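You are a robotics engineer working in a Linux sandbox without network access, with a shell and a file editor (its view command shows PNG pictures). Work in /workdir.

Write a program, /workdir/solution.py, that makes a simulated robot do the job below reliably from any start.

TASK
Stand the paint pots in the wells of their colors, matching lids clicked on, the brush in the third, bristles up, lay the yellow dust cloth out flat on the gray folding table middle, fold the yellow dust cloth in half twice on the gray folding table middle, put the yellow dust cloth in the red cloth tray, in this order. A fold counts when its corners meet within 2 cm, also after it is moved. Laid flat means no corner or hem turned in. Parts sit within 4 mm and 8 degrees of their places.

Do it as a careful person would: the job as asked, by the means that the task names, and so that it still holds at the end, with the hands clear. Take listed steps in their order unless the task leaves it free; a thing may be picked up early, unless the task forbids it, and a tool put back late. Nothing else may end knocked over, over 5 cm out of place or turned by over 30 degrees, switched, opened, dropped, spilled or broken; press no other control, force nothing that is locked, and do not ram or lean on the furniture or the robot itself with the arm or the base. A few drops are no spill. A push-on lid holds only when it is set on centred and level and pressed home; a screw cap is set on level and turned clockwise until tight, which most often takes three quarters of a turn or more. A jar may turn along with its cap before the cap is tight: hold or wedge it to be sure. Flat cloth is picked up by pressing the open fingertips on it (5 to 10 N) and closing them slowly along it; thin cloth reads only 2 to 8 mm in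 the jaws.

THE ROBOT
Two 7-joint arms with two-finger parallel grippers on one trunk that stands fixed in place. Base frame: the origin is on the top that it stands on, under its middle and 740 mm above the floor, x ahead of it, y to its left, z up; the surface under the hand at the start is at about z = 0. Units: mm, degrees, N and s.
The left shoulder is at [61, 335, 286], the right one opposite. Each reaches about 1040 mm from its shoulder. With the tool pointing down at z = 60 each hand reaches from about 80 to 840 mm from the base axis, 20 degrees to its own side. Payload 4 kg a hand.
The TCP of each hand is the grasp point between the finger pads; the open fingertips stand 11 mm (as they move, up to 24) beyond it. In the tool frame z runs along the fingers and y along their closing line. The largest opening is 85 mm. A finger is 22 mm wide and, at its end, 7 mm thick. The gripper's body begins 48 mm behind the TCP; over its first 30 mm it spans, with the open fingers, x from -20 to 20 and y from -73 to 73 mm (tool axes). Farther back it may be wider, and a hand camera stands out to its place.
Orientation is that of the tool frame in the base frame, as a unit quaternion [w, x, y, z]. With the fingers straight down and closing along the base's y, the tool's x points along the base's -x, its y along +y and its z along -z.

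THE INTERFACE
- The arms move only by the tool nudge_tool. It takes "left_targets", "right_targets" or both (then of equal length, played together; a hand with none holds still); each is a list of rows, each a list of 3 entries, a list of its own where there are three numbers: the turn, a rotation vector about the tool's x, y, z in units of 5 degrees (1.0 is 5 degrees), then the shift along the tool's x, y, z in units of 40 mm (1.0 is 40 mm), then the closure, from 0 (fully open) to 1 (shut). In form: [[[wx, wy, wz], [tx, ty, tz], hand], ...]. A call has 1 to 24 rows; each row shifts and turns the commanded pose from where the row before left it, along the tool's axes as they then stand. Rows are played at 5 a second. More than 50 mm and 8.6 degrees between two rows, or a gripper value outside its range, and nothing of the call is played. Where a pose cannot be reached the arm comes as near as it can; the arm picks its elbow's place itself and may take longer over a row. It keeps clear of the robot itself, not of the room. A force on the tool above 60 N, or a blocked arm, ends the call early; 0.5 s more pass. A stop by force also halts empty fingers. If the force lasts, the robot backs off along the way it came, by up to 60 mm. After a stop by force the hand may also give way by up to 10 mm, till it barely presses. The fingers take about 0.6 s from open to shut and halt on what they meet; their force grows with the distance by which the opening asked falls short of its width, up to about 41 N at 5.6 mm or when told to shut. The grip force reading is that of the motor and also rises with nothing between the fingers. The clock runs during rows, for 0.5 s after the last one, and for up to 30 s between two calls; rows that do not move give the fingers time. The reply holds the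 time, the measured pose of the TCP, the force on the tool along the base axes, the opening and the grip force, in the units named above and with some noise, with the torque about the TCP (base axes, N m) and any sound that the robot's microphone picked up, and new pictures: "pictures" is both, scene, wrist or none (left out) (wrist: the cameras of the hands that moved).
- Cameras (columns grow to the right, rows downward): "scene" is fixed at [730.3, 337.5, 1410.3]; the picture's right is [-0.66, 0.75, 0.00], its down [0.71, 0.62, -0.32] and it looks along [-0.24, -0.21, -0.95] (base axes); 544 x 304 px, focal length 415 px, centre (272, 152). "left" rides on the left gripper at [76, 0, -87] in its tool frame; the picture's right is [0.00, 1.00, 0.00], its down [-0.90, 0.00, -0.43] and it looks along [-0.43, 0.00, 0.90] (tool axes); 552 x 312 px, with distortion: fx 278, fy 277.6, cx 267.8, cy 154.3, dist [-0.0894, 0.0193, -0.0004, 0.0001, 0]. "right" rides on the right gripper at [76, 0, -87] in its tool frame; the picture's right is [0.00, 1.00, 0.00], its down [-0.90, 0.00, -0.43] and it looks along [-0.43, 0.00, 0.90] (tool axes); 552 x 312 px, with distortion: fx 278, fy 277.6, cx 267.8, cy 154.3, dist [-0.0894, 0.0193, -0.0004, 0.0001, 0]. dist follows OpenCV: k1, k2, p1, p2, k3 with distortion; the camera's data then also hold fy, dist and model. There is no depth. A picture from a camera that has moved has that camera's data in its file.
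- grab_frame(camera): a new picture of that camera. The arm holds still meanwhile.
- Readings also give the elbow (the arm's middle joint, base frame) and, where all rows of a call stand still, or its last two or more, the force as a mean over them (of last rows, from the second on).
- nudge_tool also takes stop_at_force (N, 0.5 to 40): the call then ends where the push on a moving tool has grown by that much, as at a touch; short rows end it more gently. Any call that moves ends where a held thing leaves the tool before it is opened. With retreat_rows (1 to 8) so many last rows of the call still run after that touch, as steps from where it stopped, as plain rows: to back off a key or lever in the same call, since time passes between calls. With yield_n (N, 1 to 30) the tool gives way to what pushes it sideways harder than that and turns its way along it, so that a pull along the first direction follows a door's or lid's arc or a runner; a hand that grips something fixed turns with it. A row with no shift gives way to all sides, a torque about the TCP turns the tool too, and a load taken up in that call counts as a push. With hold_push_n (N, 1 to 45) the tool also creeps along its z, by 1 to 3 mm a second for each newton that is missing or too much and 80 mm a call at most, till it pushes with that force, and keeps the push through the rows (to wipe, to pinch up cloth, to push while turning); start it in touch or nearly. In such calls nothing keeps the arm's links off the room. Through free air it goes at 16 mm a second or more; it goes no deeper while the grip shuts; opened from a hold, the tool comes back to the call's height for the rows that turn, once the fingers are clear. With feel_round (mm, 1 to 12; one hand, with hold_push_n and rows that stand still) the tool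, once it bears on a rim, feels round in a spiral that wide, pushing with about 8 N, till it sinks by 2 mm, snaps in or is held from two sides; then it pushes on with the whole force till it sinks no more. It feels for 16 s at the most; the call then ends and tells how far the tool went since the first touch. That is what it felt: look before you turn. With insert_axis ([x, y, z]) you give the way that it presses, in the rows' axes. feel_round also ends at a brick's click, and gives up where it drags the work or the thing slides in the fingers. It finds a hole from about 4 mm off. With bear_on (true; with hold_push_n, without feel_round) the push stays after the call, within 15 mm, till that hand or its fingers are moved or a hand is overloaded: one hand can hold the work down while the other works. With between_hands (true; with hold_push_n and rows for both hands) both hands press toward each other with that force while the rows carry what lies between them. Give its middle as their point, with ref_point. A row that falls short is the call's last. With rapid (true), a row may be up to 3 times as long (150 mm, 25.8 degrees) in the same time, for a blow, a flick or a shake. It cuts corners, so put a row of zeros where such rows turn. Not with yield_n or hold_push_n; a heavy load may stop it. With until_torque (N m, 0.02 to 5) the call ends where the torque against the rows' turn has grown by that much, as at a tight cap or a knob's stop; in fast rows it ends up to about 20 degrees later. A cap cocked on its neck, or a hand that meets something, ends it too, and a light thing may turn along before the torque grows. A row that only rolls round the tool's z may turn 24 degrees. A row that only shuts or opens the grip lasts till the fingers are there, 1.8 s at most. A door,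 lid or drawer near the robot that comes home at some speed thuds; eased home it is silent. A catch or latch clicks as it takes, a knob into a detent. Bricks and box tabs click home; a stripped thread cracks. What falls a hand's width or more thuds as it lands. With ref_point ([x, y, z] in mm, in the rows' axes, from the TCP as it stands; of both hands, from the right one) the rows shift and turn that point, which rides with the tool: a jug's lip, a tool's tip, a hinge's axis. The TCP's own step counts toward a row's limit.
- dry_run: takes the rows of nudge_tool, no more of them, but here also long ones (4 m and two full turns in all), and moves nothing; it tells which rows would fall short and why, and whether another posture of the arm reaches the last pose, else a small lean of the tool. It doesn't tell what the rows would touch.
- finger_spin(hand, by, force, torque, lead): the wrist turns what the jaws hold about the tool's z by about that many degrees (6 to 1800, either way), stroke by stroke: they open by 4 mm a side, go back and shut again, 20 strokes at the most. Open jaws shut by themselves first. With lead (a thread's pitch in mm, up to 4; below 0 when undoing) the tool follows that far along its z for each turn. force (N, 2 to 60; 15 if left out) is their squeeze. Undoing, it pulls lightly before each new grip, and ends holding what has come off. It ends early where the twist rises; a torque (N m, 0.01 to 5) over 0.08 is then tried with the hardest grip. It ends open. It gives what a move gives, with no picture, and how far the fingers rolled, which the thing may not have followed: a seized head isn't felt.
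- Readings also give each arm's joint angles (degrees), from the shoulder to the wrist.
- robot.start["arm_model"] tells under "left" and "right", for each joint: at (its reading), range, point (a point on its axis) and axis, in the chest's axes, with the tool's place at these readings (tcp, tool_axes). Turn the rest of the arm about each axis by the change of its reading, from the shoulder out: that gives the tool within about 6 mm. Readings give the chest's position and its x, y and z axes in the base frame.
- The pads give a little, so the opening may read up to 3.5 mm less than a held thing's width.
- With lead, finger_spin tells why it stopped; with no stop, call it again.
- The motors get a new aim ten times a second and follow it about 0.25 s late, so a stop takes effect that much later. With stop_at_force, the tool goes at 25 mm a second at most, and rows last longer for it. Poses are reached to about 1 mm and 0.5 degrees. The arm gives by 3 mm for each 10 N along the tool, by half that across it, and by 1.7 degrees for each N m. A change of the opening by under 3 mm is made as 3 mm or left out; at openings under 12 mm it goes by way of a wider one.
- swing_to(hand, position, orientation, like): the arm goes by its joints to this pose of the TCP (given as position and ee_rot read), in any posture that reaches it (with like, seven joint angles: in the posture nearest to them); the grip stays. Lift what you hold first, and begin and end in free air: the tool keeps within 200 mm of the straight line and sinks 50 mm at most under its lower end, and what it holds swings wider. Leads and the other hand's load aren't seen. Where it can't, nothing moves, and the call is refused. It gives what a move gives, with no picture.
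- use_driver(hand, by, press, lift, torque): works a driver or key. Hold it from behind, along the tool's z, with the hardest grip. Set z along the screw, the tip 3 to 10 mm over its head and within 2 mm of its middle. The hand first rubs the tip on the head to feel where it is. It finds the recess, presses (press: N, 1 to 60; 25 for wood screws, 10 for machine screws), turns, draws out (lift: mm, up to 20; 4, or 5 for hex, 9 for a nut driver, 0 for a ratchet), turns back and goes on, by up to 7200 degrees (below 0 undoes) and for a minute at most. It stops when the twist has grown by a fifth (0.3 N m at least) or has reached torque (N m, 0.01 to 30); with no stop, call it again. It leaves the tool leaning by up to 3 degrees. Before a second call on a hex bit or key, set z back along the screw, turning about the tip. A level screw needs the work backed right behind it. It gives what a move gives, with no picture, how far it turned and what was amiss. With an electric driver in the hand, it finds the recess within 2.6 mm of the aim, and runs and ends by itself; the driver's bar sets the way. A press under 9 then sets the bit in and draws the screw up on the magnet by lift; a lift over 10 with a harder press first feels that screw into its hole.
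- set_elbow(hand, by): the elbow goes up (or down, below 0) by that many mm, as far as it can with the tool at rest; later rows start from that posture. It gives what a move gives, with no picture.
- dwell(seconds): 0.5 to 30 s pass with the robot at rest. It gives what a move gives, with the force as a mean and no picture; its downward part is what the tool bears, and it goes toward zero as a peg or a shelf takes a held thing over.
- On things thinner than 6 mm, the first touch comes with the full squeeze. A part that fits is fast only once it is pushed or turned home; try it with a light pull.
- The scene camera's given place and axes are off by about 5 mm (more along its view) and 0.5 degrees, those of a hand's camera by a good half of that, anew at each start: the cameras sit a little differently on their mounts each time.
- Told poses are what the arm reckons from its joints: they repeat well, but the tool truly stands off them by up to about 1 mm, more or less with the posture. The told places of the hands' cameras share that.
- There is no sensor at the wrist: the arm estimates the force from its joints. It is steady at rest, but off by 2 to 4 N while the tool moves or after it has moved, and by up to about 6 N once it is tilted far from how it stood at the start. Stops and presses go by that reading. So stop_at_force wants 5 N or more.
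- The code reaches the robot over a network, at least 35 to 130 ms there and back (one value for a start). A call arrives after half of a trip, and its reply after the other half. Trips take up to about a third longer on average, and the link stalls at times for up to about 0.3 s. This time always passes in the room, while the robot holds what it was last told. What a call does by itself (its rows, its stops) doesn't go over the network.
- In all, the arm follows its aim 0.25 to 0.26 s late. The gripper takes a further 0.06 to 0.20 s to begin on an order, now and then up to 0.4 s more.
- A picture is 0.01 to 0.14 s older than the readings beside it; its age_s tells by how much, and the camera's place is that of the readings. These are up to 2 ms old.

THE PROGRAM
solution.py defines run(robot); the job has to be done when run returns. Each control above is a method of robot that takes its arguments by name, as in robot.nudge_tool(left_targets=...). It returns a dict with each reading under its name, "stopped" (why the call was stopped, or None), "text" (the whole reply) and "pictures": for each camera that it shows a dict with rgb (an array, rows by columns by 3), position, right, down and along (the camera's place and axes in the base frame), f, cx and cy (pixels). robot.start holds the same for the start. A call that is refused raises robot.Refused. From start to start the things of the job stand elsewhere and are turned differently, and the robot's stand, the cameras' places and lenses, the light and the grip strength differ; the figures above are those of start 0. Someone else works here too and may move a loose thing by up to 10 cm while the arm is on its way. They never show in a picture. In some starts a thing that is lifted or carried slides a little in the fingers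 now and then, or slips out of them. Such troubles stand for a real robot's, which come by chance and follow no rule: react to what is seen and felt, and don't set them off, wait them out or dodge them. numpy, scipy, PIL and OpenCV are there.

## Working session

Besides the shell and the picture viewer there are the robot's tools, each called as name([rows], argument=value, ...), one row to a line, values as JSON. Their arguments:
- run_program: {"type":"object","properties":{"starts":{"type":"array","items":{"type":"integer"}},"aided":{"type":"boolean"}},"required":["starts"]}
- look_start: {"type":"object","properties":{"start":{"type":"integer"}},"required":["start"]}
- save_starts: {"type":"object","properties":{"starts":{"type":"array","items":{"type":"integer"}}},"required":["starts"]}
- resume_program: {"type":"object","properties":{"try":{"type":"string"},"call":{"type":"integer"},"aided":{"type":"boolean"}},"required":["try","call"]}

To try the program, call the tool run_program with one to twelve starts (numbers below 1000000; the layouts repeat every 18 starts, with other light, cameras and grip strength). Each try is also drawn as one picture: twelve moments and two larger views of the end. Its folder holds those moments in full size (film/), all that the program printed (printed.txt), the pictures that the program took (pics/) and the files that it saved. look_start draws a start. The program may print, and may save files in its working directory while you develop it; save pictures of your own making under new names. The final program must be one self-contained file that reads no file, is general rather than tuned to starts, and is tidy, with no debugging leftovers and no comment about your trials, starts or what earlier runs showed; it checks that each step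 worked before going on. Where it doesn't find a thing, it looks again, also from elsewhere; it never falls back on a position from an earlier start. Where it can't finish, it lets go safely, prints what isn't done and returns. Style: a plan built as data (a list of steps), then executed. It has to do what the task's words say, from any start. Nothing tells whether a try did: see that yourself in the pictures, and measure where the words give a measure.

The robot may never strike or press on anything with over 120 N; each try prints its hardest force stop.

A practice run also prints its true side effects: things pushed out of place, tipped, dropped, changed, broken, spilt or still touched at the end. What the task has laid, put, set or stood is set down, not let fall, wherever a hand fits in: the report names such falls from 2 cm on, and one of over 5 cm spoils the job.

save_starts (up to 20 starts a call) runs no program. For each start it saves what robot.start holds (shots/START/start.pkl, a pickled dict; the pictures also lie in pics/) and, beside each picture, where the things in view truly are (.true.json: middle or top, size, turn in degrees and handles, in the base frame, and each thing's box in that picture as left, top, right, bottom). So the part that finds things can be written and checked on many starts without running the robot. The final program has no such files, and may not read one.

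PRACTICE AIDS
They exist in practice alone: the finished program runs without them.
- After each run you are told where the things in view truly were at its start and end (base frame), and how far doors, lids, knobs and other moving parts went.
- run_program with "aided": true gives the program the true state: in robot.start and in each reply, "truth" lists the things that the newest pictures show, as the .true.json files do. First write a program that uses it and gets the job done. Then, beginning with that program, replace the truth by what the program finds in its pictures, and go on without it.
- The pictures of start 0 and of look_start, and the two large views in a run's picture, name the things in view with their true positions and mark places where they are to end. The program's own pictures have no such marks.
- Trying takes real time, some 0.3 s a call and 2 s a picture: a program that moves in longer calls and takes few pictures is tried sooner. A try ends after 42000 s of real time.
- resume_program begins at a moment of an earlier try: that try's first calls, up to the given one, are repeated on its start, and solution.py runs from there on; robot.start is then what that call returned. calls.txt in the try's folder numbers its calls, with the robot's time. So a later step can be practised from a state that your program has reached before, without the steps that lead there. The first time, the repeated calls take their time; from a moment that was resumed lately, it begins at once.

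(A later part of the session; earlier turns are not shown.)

run_program(starts=[0,1,2,3,4,5,7,8,9,12,13,16], aided=true)

```text
start 0: the program ran to its end; ended at 521 s after 275 calls; force stops 0; side effects: none; picture: runs/015_start0/film.png
truly, at the start (base frame, mm): cream paint pot middle [584.0, 293.0, 25.0], turned 178.0 degrees; green paint pot middle [469.0, 229.0, 25.0], turned 10.0 degrees; stubby touch-up brush middle [456.0, 111.0, 46.0], turned -176.0 degrees; cream pot lid middle [551.0, 454.0, 7.0], turned -146.0 degrees; green pot lid middle [432.0, 329.0, 7.0], turned -97.0 degrees; yellow dust cloth middle [228.0, 26.0, 18.0], its own corners [[260.0, 78.0, 1.0], [122.0, 89.0, 7.0], [182.0, -81.0, 1.0], [369.0, -51.0, 1.0]], 33% lying open; gray folding table middle top [200.0, 100.0, 0.0], turned 180.0 degrees; red cloth tray inside top [512.0, -107.0, 4.0], turned -164.0 degrees; red cloth tray middle [512.0, -107.0, 15.0], turned -164.0 degrees; pot holder middle [600.0, 134.0, 11.0], turned 180.0 degrees
truly, at the end (base frame, mm): stubby touch-up brush middle [536.0, 125.0, 51.0], turned -177.0 degrees; cream pot lid middle [662.0, 126.0, 54.0], turned -145.0 degrees; green pot lid middle [596.0, 124.0, 54.0], turned -59.0 degrees; yellow dust cloth middle [232.0, 159.0, 9.0], its own corners [[153.0, 79.0, 6.0], [311.0, 100.0, 1.0], [234.0, 259.0, 1.0], [246.0, 94.0, 1.0]], 32% lying open; gray folding table middle top [200.0, 100.0, 0.0], turned 180.0 degrees; red cloth tray inside top [512.0, -107.0, 4.0], turned -164.0 degrees; pot holder middle [601.0, 134.0, 11.0], turned 180.0 degrees; red cloth tray middle [512.0, -107.0, 15.0], turned -164.0 degrees
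truly, parts that move: glue gun trigger slides from 0 (shut) to 12 (open) mm: -0 at the start, -0 to -0 on the way, -0 at the end
cream pot: the cream pot slipped from the fingers
green lid: the green lid slipped from the fingers
lay the cloth out flat: the way is barred: stopped in row 14 (left hand): the arm was blocked; the commanded pose is now the measured one
CAP

start 1: the program ran to its end; ended at 521 s after 257 calls; force stops 0; side effects: touch cloth is still touched; picture: runs/015_start1/film.png
truly, at the start (base frame, mm): cream paint pot middle [561.0, 241.0, 25.0], turned -164.0 degrees; green paint pot middle [575.0, 332.0, 25.0], turned 8.0 degrees; stubby touch-up brush middle [436.0, 114.0, 46.0], turned 163.0 degrees; cream pot lid middle [421.0, 229.0, 7.0], turned 91.0 degrees; green pot lid middle [471.0, 317.0, 7.0], turned 130.0 degrees; yellow dust cloth middle [276.0, 95.0, 21.0], its own corners [[304.0, 162.0, 1.0], [173.0, 184.0, 11.0], [199.0, -11.0, 3.0], [414.0, 54.0, 1.0]], 32% lying open; gray folding table middle top [200.0, 100.0, 0.0], turned -180.0 degrees; red cloth tray inside top [490.0, -77.0, 4.0], turned 152.0 degrees; red cloth tray middle [490.0, -77.0, 15.0], turned 152.0 degrees; pot holder middle [600.0, 134.0, 11.0], turned -180.0 degrees
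truly, at the end (base frame, mm): stubby touch-up brush middle [535.0, 126.0, 51.0], turned 163.0 degrees; cream pot lid middle [663.0, 126.0, 54.0], turned 93.0 degrees; green pot lid middle [597.0, 126.0, 54.0], turned 133.0 degrees; yellow dust cloth middle [167.0, 142.0, 2.0], its own corners [[142.0, 341.0, 1.0], [-26.0, 144.0, 2.0], [208.0, -65.0, 1.0], [354.0, 143.0, 1.0]], 95% lying open; gray folding table middle top [200.0, 100.0, 0.0], turned -180.0 degrees; red cloth tray inside top [490.0, -77.0, 4.0], turned 152.0 degrees; pot holder middle [601.0, 134.0, 11.0], turned 180.0 degrees; red cloth tray middle [490.0, -77.0, 15.0], turned 152.0 degrees
CAP

start 2: the program ran to its end; ended at 520 s after 287 calls; force stops 0; side effects: touch cloth is still touched; picture: runs/015_start2/film.png
truly, at the start (base frame, mm): cream paint pot middle [397.0, 222.0, 25.0], turned -90.0 degrees; green paint pot middle [470.0, 255.0, 25.0], turned -31.0 degrees; stubby touch-up brush middle [395.0, 141.0, 46.0], turned -159.0 degrees; cream pot lid middle [440.0, 340.0, 7.0], turned 50.0 degrees; green pot lid middle [337.0, 314.0, 7.0], turned 76.0 degrees; yellow dust cloth middle [203.0, 98.0, 17.0], its own corners [[250.0, 155.0, 1.0], [116.0, 188.0, 1.0], [115.0, 32.0, 1.0], [340.0, 14.0, 15.0]], 36% lying open; gray folding table middle top [150.0, 100.0, 0.0], turned -180.0 degrees; red cloth tray inside top [497.0, -89.0, 4.0], turned -153.0 degrees; red cloth tray middle [497.0, -89.0, 15.0], turned -153.0 degrees; pot holder middle [550.0, 134.0, 11.0], turned -180.0 degrees
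truly, at the end (base frame, mm): cream paint pot middle [611.0, 125.0, 30.0], turned -115.0 degrees; green paint pot middle [546.0, 126.0, 30.0], turned -35.0 degrees; stubby touch-up brush middle [486.0, 127.0, 51.0], turned -158.0 degrees; cream pot lid middle [611.0, 125.0, 54.0], turned 49.0 degrees; green pot lid middle [546.0, 126.0, 54.0], turned 80.0 degrees; yellow dust cloth middle [107.0, 194.0, 301.0], its own corners [[102.0, 311.0, 355.0], [68.0, 187.0, 161.0], [72.0, 179.0, 154.0], [123.0, 239.0, 306.0]], 14% lying open; gray folding table middle top [150.0, 100.0, 0.0], turned -180.0 degrees; red cloth tray inside top [503.0, -87.0, 4.0], turned -152.0 degrees
truly, parts that move: glue gun trigger slides from 0 (shut) to 12 (open) mm: -0 at the start, -0 to -0 on the way, -0 at the end; glue gun switch turns from -25 (shut) to 25 (open) degrees: -25 at the start, -25 to -25 on the way, -25 at the end
fold the cloth in half again: both layers of the cloth's end could not be taken
CAP

start 3: the program ran to its end; ended at 521 s after 281 calls; force stops 0; side effects: touch cloth is still touched; picture: runs/015_start3/film.png
truly, at the start (base frame, mm): cream paint pot middle [507.0, 161.0, 25.0], turned -177.0 degrees; green paint pot middle [485.0, 370.0, 25.0], turned 168.0 degrees; stubby touch-up brush middle [471.0, 43.0, 46.0], turned 165.0 degrees; cream pot lid middle [535.0, 293.0, 7.0], turned 157.0 degrees; green pot lid middle [651.0, 368.0, 7.0], turned 125.0 degrees; yellow dust cloth middle [299.0, -15.0, 22.0], its own corners [[340.0, 35.0, 1.0], [207.0, 53.0, 1.0], [223.0, -98.0, 2.0], [419.0, -72.0, 36.0]], 32% lying open; gray folding table middle top [250.0, 50.0, 0.0], turned 180.0 degrees; red cloth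 tray inside top [528.0, -96.0, 4.0], turned 177.0 degrees; red cloth tray middle [528.0, -96.0, 15.0], turned 177.0 degrees; pot holder middle [650.0, 84.0, 11.0], turned 180.0 degrees
truly, at the end (base frame, mm): stubby touch-up brush middle [585.0, 75.0, 51.0], turned 170.0 degrees; cream pot lid middle [713.0, 76.0, 54.0], turned 162.0 degrees; green pot lid middle [647.0, 75.0, 54.0], turned 122.0 degrees; yellow dust cloth middle [346.0, 13.0, 15.0], its own corners [[398.0, 9.0, 2.0], [367.0, 52.0, 9.0], [348.0, 93.0, 7.0], [321.0, 60.0, 0.0]], 17% lying open; gray folding table middle top [250.0, 50.0, 0.0], turned 180.0 degrees; red cloth tray inside top [528.0, -96.0, 4.0], turned 177.0 degrees; red cloth tray middle [528.0, -96.0, 15.0], turned 177.0 degrees; pot holder middle [651.0, 84.0, 11.0], turned 180.0 degrees
fold the cloth in half again: the first fold is not true
lay the cloth out flat: the way is barred: stopped in row 11 (left hand): the arm was blocked; the commanded pose is now the measured one
CAP

start 4: the program ran to its end; ended at 347 s after 214 calls; force stops 0; side effects: none; picture: runs/015_start4/film.png
truly, at the start (base frame, mm): cream paint pot middle [623.0, 383.0, 25.0], turned 22.0 degrees; green paint pot middle [291.0, 362.0, 25.0], turned -105.0 degrees; stubby touch-up brush middle [427.0, 136.0, 46.0], turned 159.0 degrees; cream pot lid middle [462.0, 297.0, 7.0], turned -90.0 degrees; green pot lid middle [458.0, 447.0, 7.0], turned 153.0 degrees; yellow dust cloth middle [247.0, 175.0, 22.0], its own corners [[306.0, 220.0, 1.0], [190.0, 243.0, 1.0], [138.0, 98.0, 2.0], [353.0, 108.0, 1.0]], 31% lying open; gray folding table middle top [200.0, 150.0, 0.0], turned 180.0 degrees; red cloth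 tray inside top [605.0, 20.0, 4.0], turned 180.0 degrees; red cloth tray middle [605.0, 20.0, 15.0], turned 180.0 degrees; pot holder middle [600.0, 184.0, 11.0], turned 180.0 degrees
truly, at the end (base frame, mm): stubby touch-up brush middle [536.0, 175.0, 51.0], turned 158.0 degrees; cream pot lid middle [661.0, 174.0, 54.0], turned -84.0 degrees; green pot lid middle [595.0, 175.0, 54.0], turned 152.0 degrees; yellow dust cloth middle [324.0, 228.0, 9.0], its own corners [[272.0, 382.0, 1.0], [276.0, 322.0, 1.0], [303.0, 110.0, 11.0], [445.0, 132.0, 3.0]], 40% lying open; gray folding table middle top [200.0, 150.0, 0.0], turned 180.0 degrees; red cloth tray inside top [605.0, 20.0, 4.0], turned 180.0 degrees; shop rag middle [473.0, -502.0, 143.0], its own corners [[370.0, -435.0, 143.0], [376.0, -573.0, 143.0], [573.0, -565.0, 143.0], [567.0, -428.0, 145.0]], 100% lying open; glue gun trigger middle [267.0, -594.0, 162.0], slid to -0.0 (shut 0.0, open 12.0); hot glue gun middle [284.0, -624.0, 162.0], turned 90.0 degrees; pot holder middle [601.0, 184.0, 11.0], turned -180.0 degrees
truly, parts that move: glue gun trigger slides from 0 (shut) to 12 (open) mm: -0 at the start, -0 to -0 on the way, -0 at the end
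cream pot: the cream pot slipped from the fingers
lay the cloth out flat: the way is barred: it found no way there; nothing moved
lay the cloth out flat: the way is barred: it found no way there; nothing moved
lay the cloth out flat: the way is barred: it found no way there; nothing moved
lay the cloth out flat: the way is barred: it found no way there; nothing moved
lay the cloth out flat: the way is barred: it found no way there; nothing moved
lay the cloth out flat: the way is barred: it found no way there; nothing moved
not done: lay the cloth out flat; fold the cloth in half; fold the cloth in half again; put the cloth in the tray

start 5: the program ran to its end; ended at 522 s after 259 calls; force stops 0; side effects: none; picture: runs/015_start5/film.png
truly, at the start (base frame, mm): cream paint pot middle [645.0, 364.0, 25.0], turned 3.0 degrees; green paint pot middle [636.0, 174.0, 25.0], turned -71.0 degrees; stubby touch-up brush middle [504.0, 130.0, 46.0], turned -176.0 degrees; cream pot lid middle [628.0, 258.0, 7.0], turned -178.0 degrees; green pot lid middle [415.0, 322.0, 7.0], turned 129.0 degrees; yellow dust cloth middle [239.0, -48.0, 25.0], its own corners [[271.0, 24.0, 1.0], [135.0, -8.0, 1.0], [191.0, -119.0, 2.0], [361.0, -88.0, 1.0]], 26% lying open; gray folding table middle top [250.0, 50.0, 0.0], turned 180.0 degrees; red cloth tray inside top [621.0, -118.0, 4.0], turned -156.0 degrees; red cloth tray middle [621.0, -118.0, 15.0], turned -156.0 degrees; pot holder middle [650.0, 84.0, 11.0], turned 180.0 degrees
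truly, at the end (base frame, mm): stubby touch-up brush middle [587.0, 75.0, 51.0], turned 180.0 degrees; cream pot lid middle [711.0, 75.0, 54.0], turned 175.0 degrees; green pot lid middle [647.0, 75.0, 54.0], turned 132.0 degrees; yellow dust cloth middle [226.0, 167.0, 9.0], its own corners [[64.0, 177.0, 17.0], [114.0, 70.0, 1.0], [402.0, 162.0, 1.0], [341.0, 172.0, 1.0]], 49% lying open; gray folding table middle top [250.0, 50.0, 0.0], turned 180.0 degrees; red cloth tray inside top [621.0, -118.0, 4.0], turned -156.0 degrees; shop rag middle [523.0, -602.0, 143.0], its own corners [[420.0, -535.0, 143.0], [426.0, -673.0, 143.0], [623.0, -665.0, 143.0], [617.0, -528.0, 145.0]], 100% lying open; glue gun trigger middle [317.0, -694.0, 162.0], slid to -0.0 (shut 0.0, open 12.0); red cloth tray middle [621.0, -118.0, 15.0], turned -156.0 degrees
truly, parts that move: glue gun trigger slides from 0 (shut) to 12 (open) mm: -0 at the start, -0 to -0 on the way, -0 at the end
lay the cloth out flat: the way is barred: stopped in row 5 (left hand): the arm was blocked; the commanded pose is now the measured one
lay the cloth out flat: the way is barred: it found no way there; nothing moved
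lay the cloth out flat: the way is barred: stopped in row 13 (right hand): the arm was blocked; the commanded pose is now the measured one
lay the cloth out flat: the way is barred: stopped in row 7 (left hand): the arm was blocked; the commanded pose is now the measured one
CAP

start 7: the program ran to its end; ended at 521 s after 266 calls; force stops 0; side effects: none; picture: runs/015_start7/film.png
truly, at the start (base frame, mm): cream paint pot middle [652.0, 415.0, 25.0], turned 2.0 degrees; green paint pot middle [452.0, 270.0, 25.0], turned -179.0 degrees; stubby touch-up brush middle [436.0, 136.0, 46.0], turned 163.0 degrees; cream pot lid middle [413.0, 355.0, 7.0], turned 25.0 degrees; green pot lid middle [469.0, 432.0, 7.0], turned -2.0 degrees; yellow dust cloth middle [262.0, 143.0, 20.0], its own corners [[302.0, 202.0, 1.0], [159.0, 209.0, 1.0], [229.0, 52.0, 12.0], [378.0, 88.0, 1.0]], 29% lying open; gray folding table middle top [200.0, 150.0, 0.0], turned 180.0 degrees; red cloth tray inside top [565.0, -28.0, 4.0], turned -157.0 degrees; red cloth tray middle [565.0, -28.0, 15.0], turned -157.0 degrees; pot holder middle [600.0, 184.0, 11.0], turned 180.0 degrees
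truly, at the end (base frame, mm): cream paint pot middle [663.0, 176.0, 30.0], turned -6.0 degrees; green paint pot middle [596.0, 176.0, 30.0], turned 152.0 degrees; stubby touch-up brush middle [536.0, 175.0, 51.0], turned 164.0 degrees; cream pot lid middle [663.0, 176.0, 54.0], turned 23.0 degrees; green pot lid middle [596.0, 176.0, 54.0], turned 0.0 degrees; yellow dust cloth middle [333.0, 185.0, 12.0], its own corners [[295.0, 315.0, 1.0], [340.0, 102.0, 39.0], [322.0, 113.0, 2.0], [188.0, 226.0, 4.0]], 43% lying open; gray folding table middle top [200.0, 150.0, 0.0], turned 180.0 degrees; red cloth tray inside top [565.0, -28.0, 4.0], turned -157.0 degrees; shop rag middle [473.0, -502.0, 143.0], its own corners [[370.0, -435.0, 143.0], [376.0, -573.0, 143.0], [573.0, -565.0, 143.0], [567.0, -428.0, 145.0]], 100% lying open; glue gun trigger middle [267.0, -594.0, 162.0], slid to -0.0 (shut 0.0, open 12.0); hot glue gun middle [284.0, -624.0, 162.0], turned 90.0 degrees; glue gun switch middle [220.0, -624.0, 193.0], turned to -25.0 degrees (shut -25.0, open 25.0); tape measure middle [-20.0, -530.0, 173.0], turned -60.0 degrees; red cloth tray middle [565.0, -28.0, 15.0], turned -157.0 degrees
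truly, parts that move: glue gun trigger slides from 0 (shut) to 12 (open) mm: -0 at the start, -0 to -0 on the way, -0 at the end; glue gun switch turns from -25 (shut) to 25 (open) degrees: -25 at the start, -25 to -25 on the way, -25 at the end
green pot: the green pot is not where it was
CAP

start 8: the program ran to its end; ended at 522 s after 314 calls; force stops 0; side effects: touch cloth is still touched; picture: runs/015_start8/film.png
truly, at the start (base frame, mm): cream paint pot middle [602.0, 406.0, 25.0], turned 44.0 degrees; green paint pot middle [686.0, 264.0, 25.0], turned -42.0 degrees; stubby touch-up brush middle [436.0, 147.0, 46.0], turned -157.0 degrees; cream pot lid middle [448.0, 277.0, 7.0], turned 145.0 degrees; green pot lid middle [472.0, 361.0, 7.0], turned 161.0 degrees; yellow dust cloth middle [192.0, 86.0, 21.0], its own corners [[229.0, 115.0, 1.0], [79.0, 139.0, 3.0], [118.0, 7.0, 2.0], [324.0, 45.0, 1.0]], 28% lying open; red cloth tray inside top [541.0, -72.0, 4.0], turned -170.0 degrees; red cloth tray middle [541.0, -72.0, 15.0], turned -170.0 degrees; pot holder middle [600.0, 134.0, 11.0], turned -180.0 degrees
truly, at the end (base frame, mm): green paint pot middle [595.0, 125.0, 30.0], turned -35.0 degrees; stubby touch-up brush middle [535.0, 126.0, 51.0], turned -160.0 degrees; cream pot lid middle [661.0, 126.0, 54.0], turned 146.0 degrees; green pot lid middle [595.0, 125.0, 54.0], turned 157.0 degrees; yellow dust cloth middle [555.0, -62.0, 8.0], its own corners [[609.0, 20.0, 9.0], [620.0, 12.0, 7.0], [621.0, 11.0, 5.0], [604.0, 4.0, 9.0]], 27% lying open; gray folding table middle top [200.0, 100.0, 0.0], turned -180.0 degrees; red cloth tray inside top [541.0, -72.0, 4.0], turned -170.0 degrees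; red cloth tray middle [541.0, -72.0, 15.0], turned -170.0 degrees; pot holder middle [600.0, 134.0, 11.0], turned -180.0 degrees; shop rag middle [474.0, -552.0, 143.0], its own corners [[371.0, -485.0, 143.0], [377.0, -623.0, 143.0], [573.0, -615.0, 143.0], [567.0, -478.0, 145.0]], 100% lying open; hot glue gun middle [284.0, -674.0, 162.0], turned 90.0 degrees
truly, parts that move: glue gun switch turns from -25 (shut) to 25 (open) degrees: -25 at the start, -25 to -25 on the way, -25 at the end
CAP

start 9: the program ran to its end; ended at 522 s after 271 calls; force stops 0; side effects: none; picture: runs/015_start9/film.png
truly, at the start (base frame, mm): cream paint pot middle [346.0, 300.0, 25.0], turned 18.0 degrees; green paint pot middle [488.0, 218.0, 25.0], turned -117.0 degrees; stubby touch-up brush middle [405.0, 117.0, 46.0], turned -158.0 degrees; cream pot lid middle [540.0, 323.0, 7.0], turned -16.0 degrees; green pot lid middle [618.0, 198.0, 7.0], turned -72.0 degrees; yellow dust cloth middle [197.0, 23.0, 20.0], its own corners [[252.0, 67.0, 1.0], [127.0, 72.0, 1.0], [93.0, -15.0, 1.0], [295.0, -97.0, 1.0]], 32% lying open; gray folding table middle top [150.0, 50.0, 0.0], turned 180.0 degrees; red cloth tray inside top [550.0, -118.0, 4.0], turned 177.0 degrees; pot holder middle [550.0, 84.0, 11.0], turned 180.0 degrees; red cloth tray middle [550.0, -118.0, 15.0], turned 177.0 degrees
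truly, at the end (base frame, mm): stubby touch-up brush middle [486.0, 76.0, 51.0], turned -156.0 degrees; cream pot lid middle [611.0, 74.0, 54.0], turned -14.0 degrees; green pot lid middle [546.0, 75.0, 54.0], turned -73.0 degrees; yellow dust cloth middle [167.0, 70.0, 13.0], its own corners [[174.0, 253.0, 1.0], [142.0, 128.0, 10.0], [235.0, -102.0, 10.0], [205.0, 2.0, 1.0]], 43% lying open; gray folding table middle top [150.0, 50.0, 0.0], turned 180.0 degrees; red cloth tray inside top [550.0, -118.0, 4.0], turned 177.0 degrees
truly, parts that move: glue gun trigger slides from 0 (shut) to 12 (open) mm: -0 at the start, -0 to -0 on the way, -0 at the end
lay the cloth out flat: the way is barred: stopped in row 11 (left hand): the arm was blocked; the commanded pose is now the measured one
CAP

start 12: the program ran to its end; ended at 521 s after 292 calls; force stops 0; side effects: touch cloth is still touched; picture: runs/015_start12/film.png
truly, at the start (base frame, mm): cream paint pot middle [630.0, 234.0, 25.0], turned -31.0 degrees; green paint pot middle [548.0, 400.0, 25.0], turned 113.0 degrees; stubby touch-up brush middle [502.0, 121.0, 46.0], turned -142.0 degrees; cream pot lid middle [675.0, 363.0, 7.0], turned 12.0 degrees; green pot lid middle [458.0, 334.0, 7.0], turned 153.0 degrees; yellow dust cloth middle [278.0, 47.0, 18.0], its own corners [[327.0, 94.0, 1.0], [197.0, 115.0, 1.0], [180.0, -45.0, 2.0], [403.0, -5.0, 1.0]], 34% lying open; gray folding table middle top [250.0, 100.0, 0.0], turned -180.0 degrees; red cloth tray inside top [587.0, -51.0, 4.0], turned -162.0 degrees; red cloth tray middle [587.0, -51.0, 15.0], turned -162.0 degrees; pot holder middle [650.0, 134.0, 11.0], turned -180.0 degrees
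truly, at the end (base frame, mm): stubby touch-up brush middle [587.0, 125.0, 51.0], turned -146.0 degrees; cream pot lid middle [713.0, 127.0, 54.0], turned 9.0 degrees; green pot lid middle [647.0, 125.0, 54.0], turned 152.0 degrees; yellow dust cloth middle [289.0, 163.0, 3.0], its own corners [[216.0, 299.0, 11.0], [209.0, 38.0, 2.0], [217.0, 23.0, 5.0], [217.0, 288.0, 1.0]], 51% lying open; gray folding table middle top [250.0, 100.0, 0.0], turned -180.0 degrees; red cloth tray inside top [587.0, -51.0, 4.0], turned -162.0 degrees; pot holder middle [651.0, 134.0, 11.0], turned 180.0 degrees
CAP

start 13: the program ran to its end; ended at 521 s after 269 calls; force stops 0; side effects: touch cloth is still touched; picture: runs/015_start13/film.png
truly, at the start (base frame, mm): cream paint pot middle [728.0, 247.0, 25.0], turned 1.0 degrees; green paint pot middle [496.0, 302.0, 25.0], turned 179.0 degrees; stubby touch-up brush middle [500.0, 68.0, 46.0], turned -161.0 degrees; cream pot lid middle [622.0, 193.0, 7.0], turned 5.0 degrees; green pot lid middle [481.0, 141.0, 7.0], turned 95.0 degrees; yellow dust cloth middle [178.0, 42.0, 18.0], its own corners [[233.0, 102.0, 1.0], [106.0, 147.0, 1.0], [87.0, -17.0, 2.0], [304.0, -47.0, 1.0]], 35% lying open; gray folding table middle top [250.0, 50.0, 0.0], turned -180.0 degrees; red cloth tray inside top [561.0, -166.0, 4.0], turned 172.0 degrees; red cloth tray middle [561.0, -166.0, 15.0], turned 172.0 degrees; pot holder middle [650.0, 84.0, 11.0], turned -180.0 degrees
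truly, at the end (base frame, mm): stubby touch-up brush middle [585.0, 76.0, 51.0], turned -160.0 degrees; cream pot lid middle [711.0, 77.0, 54.0], turned 4.0 degrees; green pot lid middle [645.0, 75.0, 54.0], turned 120.0 degrees; yellow dust cloth middle [269.0, 40.0, 6.0], its own corners [[198.0, 227.0, 1.0], [273.0, 49.0, 3.0], [288.0, -129.0, 0.0], [291.0, 31.0, 13.0]], 49% lying open; gray folding table middle top [250.0, 50.0, 0.0], turned -180.0 degrees; red cloth tray inside top [561.0, -166.0, 4.0], turned 172.0 degrees; red cloth tray middle [561.0, -166.0, 15.0], turned 172.0 degrees; pot holder middle [650.0, 84.0, 11.0], turned -180.0 degrees; shop rag middle [524.0, -602.0, 143.0], its own corners [[421.0, -535.0, 143.0], [427.0, -673.0, 143.0], [623.0, -665.0, 143.0], [617.0, -528.0, 145.0]], 100% lying open
CAP

start 16: the program ran to its end; ended at 522 s after 271 calls; force stops 0; side effects: touch cloth is still touched; picture: runs/015_start16/film.png
truly, at the start (base frame, mm): cream paint pot middle [508.0, 444.0, 25.0], turned -137.0 degrees; green paint pot middle [653.0, 360.0, 25.0], turned -140.0 degrees; stubby touch-up brush middle [448.0, 133.0, 46.0], turned -179.0 degrees; cream pot lid middle [628.0, 248.0, 7.0], turned -55.0 degrees; green pot lid middle [432.0, 301.0, 7.0], turned -27.0 degrees; yellow dust cloth middle [199.0, 114.0, 21.0], its own corners [[241.0, 183.0, 1.0], [92.0, 144.0, 1.0], [144.0, 35.0, 2.0], [263.0, 131.0, 10.0]], 30% lying open; gray folding table middle top [200.0, 100.0, 0.0], turned 180.0 degrees; red cloth tray inside top [479.0, -101.0, 4.0], turned 164.0 degrees; red cloth tray middle [479.0, -101.0, 15.0], turned 164.0 degrees; pot holder middle [600.0, 134.0, 11.0], turned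 180.0 degrees
truly, at the end (base frame, mm): stubby touch-up brush middle [535.0, 126.0, 51.0], turned 179.0 degrees; cream pot lid middle [662.0, 126.0, 54.0], turned -61.0 degrees; green pot lid middle [596.0, 126.0, 54.0], turned -22.0 degrees; yellow dust cloth middle [280.0, 185.0, 10.0], its own corners [[255.0, 302.0, 4.0], [255.0, 295.0, 1.0], [192.0, 164.0, 18.0], [412.0, 124.0, 18.0]], 36% lying open; gray folding table middle top [200.0, 100.0, 0.0], turned 180.0 degrees; red cloth tray inside top [479.0, -101.0, 4.0], turned 164.0 degrees; red cloth tray middle [479.0, -101.0, 15.0], turned 164.0 degrees; pot holder middle [600.0, 134.0, 11.0], turned 180.0 degrees
truly, parts that move: glue gun trigger slides from 0 (shut) to 12 (open) mm: -0 at the start, -0 to -0 on the way, -0 at the end
lay the cloth out flat: the cloth does not come to lie flat
CAP
```

```bash
cd /workdir; ls; ls runs | tail -30; wc -l src/*.py
```

```text
build.sh
close.py
fake.py
lib.py
mont.py
mounts013.pkl
pics
raw.py
runs
shots
show.py
solution.py
src
start0
t_box.py
t_fake.py
t_fit.py
t_heap.py
t_seek.py
v
013_start210
013_start28
013_start46
013_start48
013_start64
013_start84
014_start0
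014_start1
014_start13
014_start14
014_start2
014_start3
014_start4
014_start5
014_start6
014_start7
014_start8
014_start9
015_start0
015_start1
015_start12
015_start13
015_start16
015_start2
015_start3
015_start4
015_start5
015_start7
015_start8
015_start9
   254 src/a_core.py
   319 src/b_plan.py
   183 src/c_sight.py
   280 src/d_things.py
    57 src/dev.py
    47 src/dev2.py
   375 src/e_parts.py
   104 src/f_sheet.py
   273 src/g_cloth.py
   260 src/h_work.py
    62 src/i_main.py
    94 src/x1.py
    77 src/x2.py
   127 src/x3.py
    85 src/x4.py
   135 src/x5.py
   183 src/x6.py
    17 src/x7.py
     6 src/x8.py
  2938 total
```

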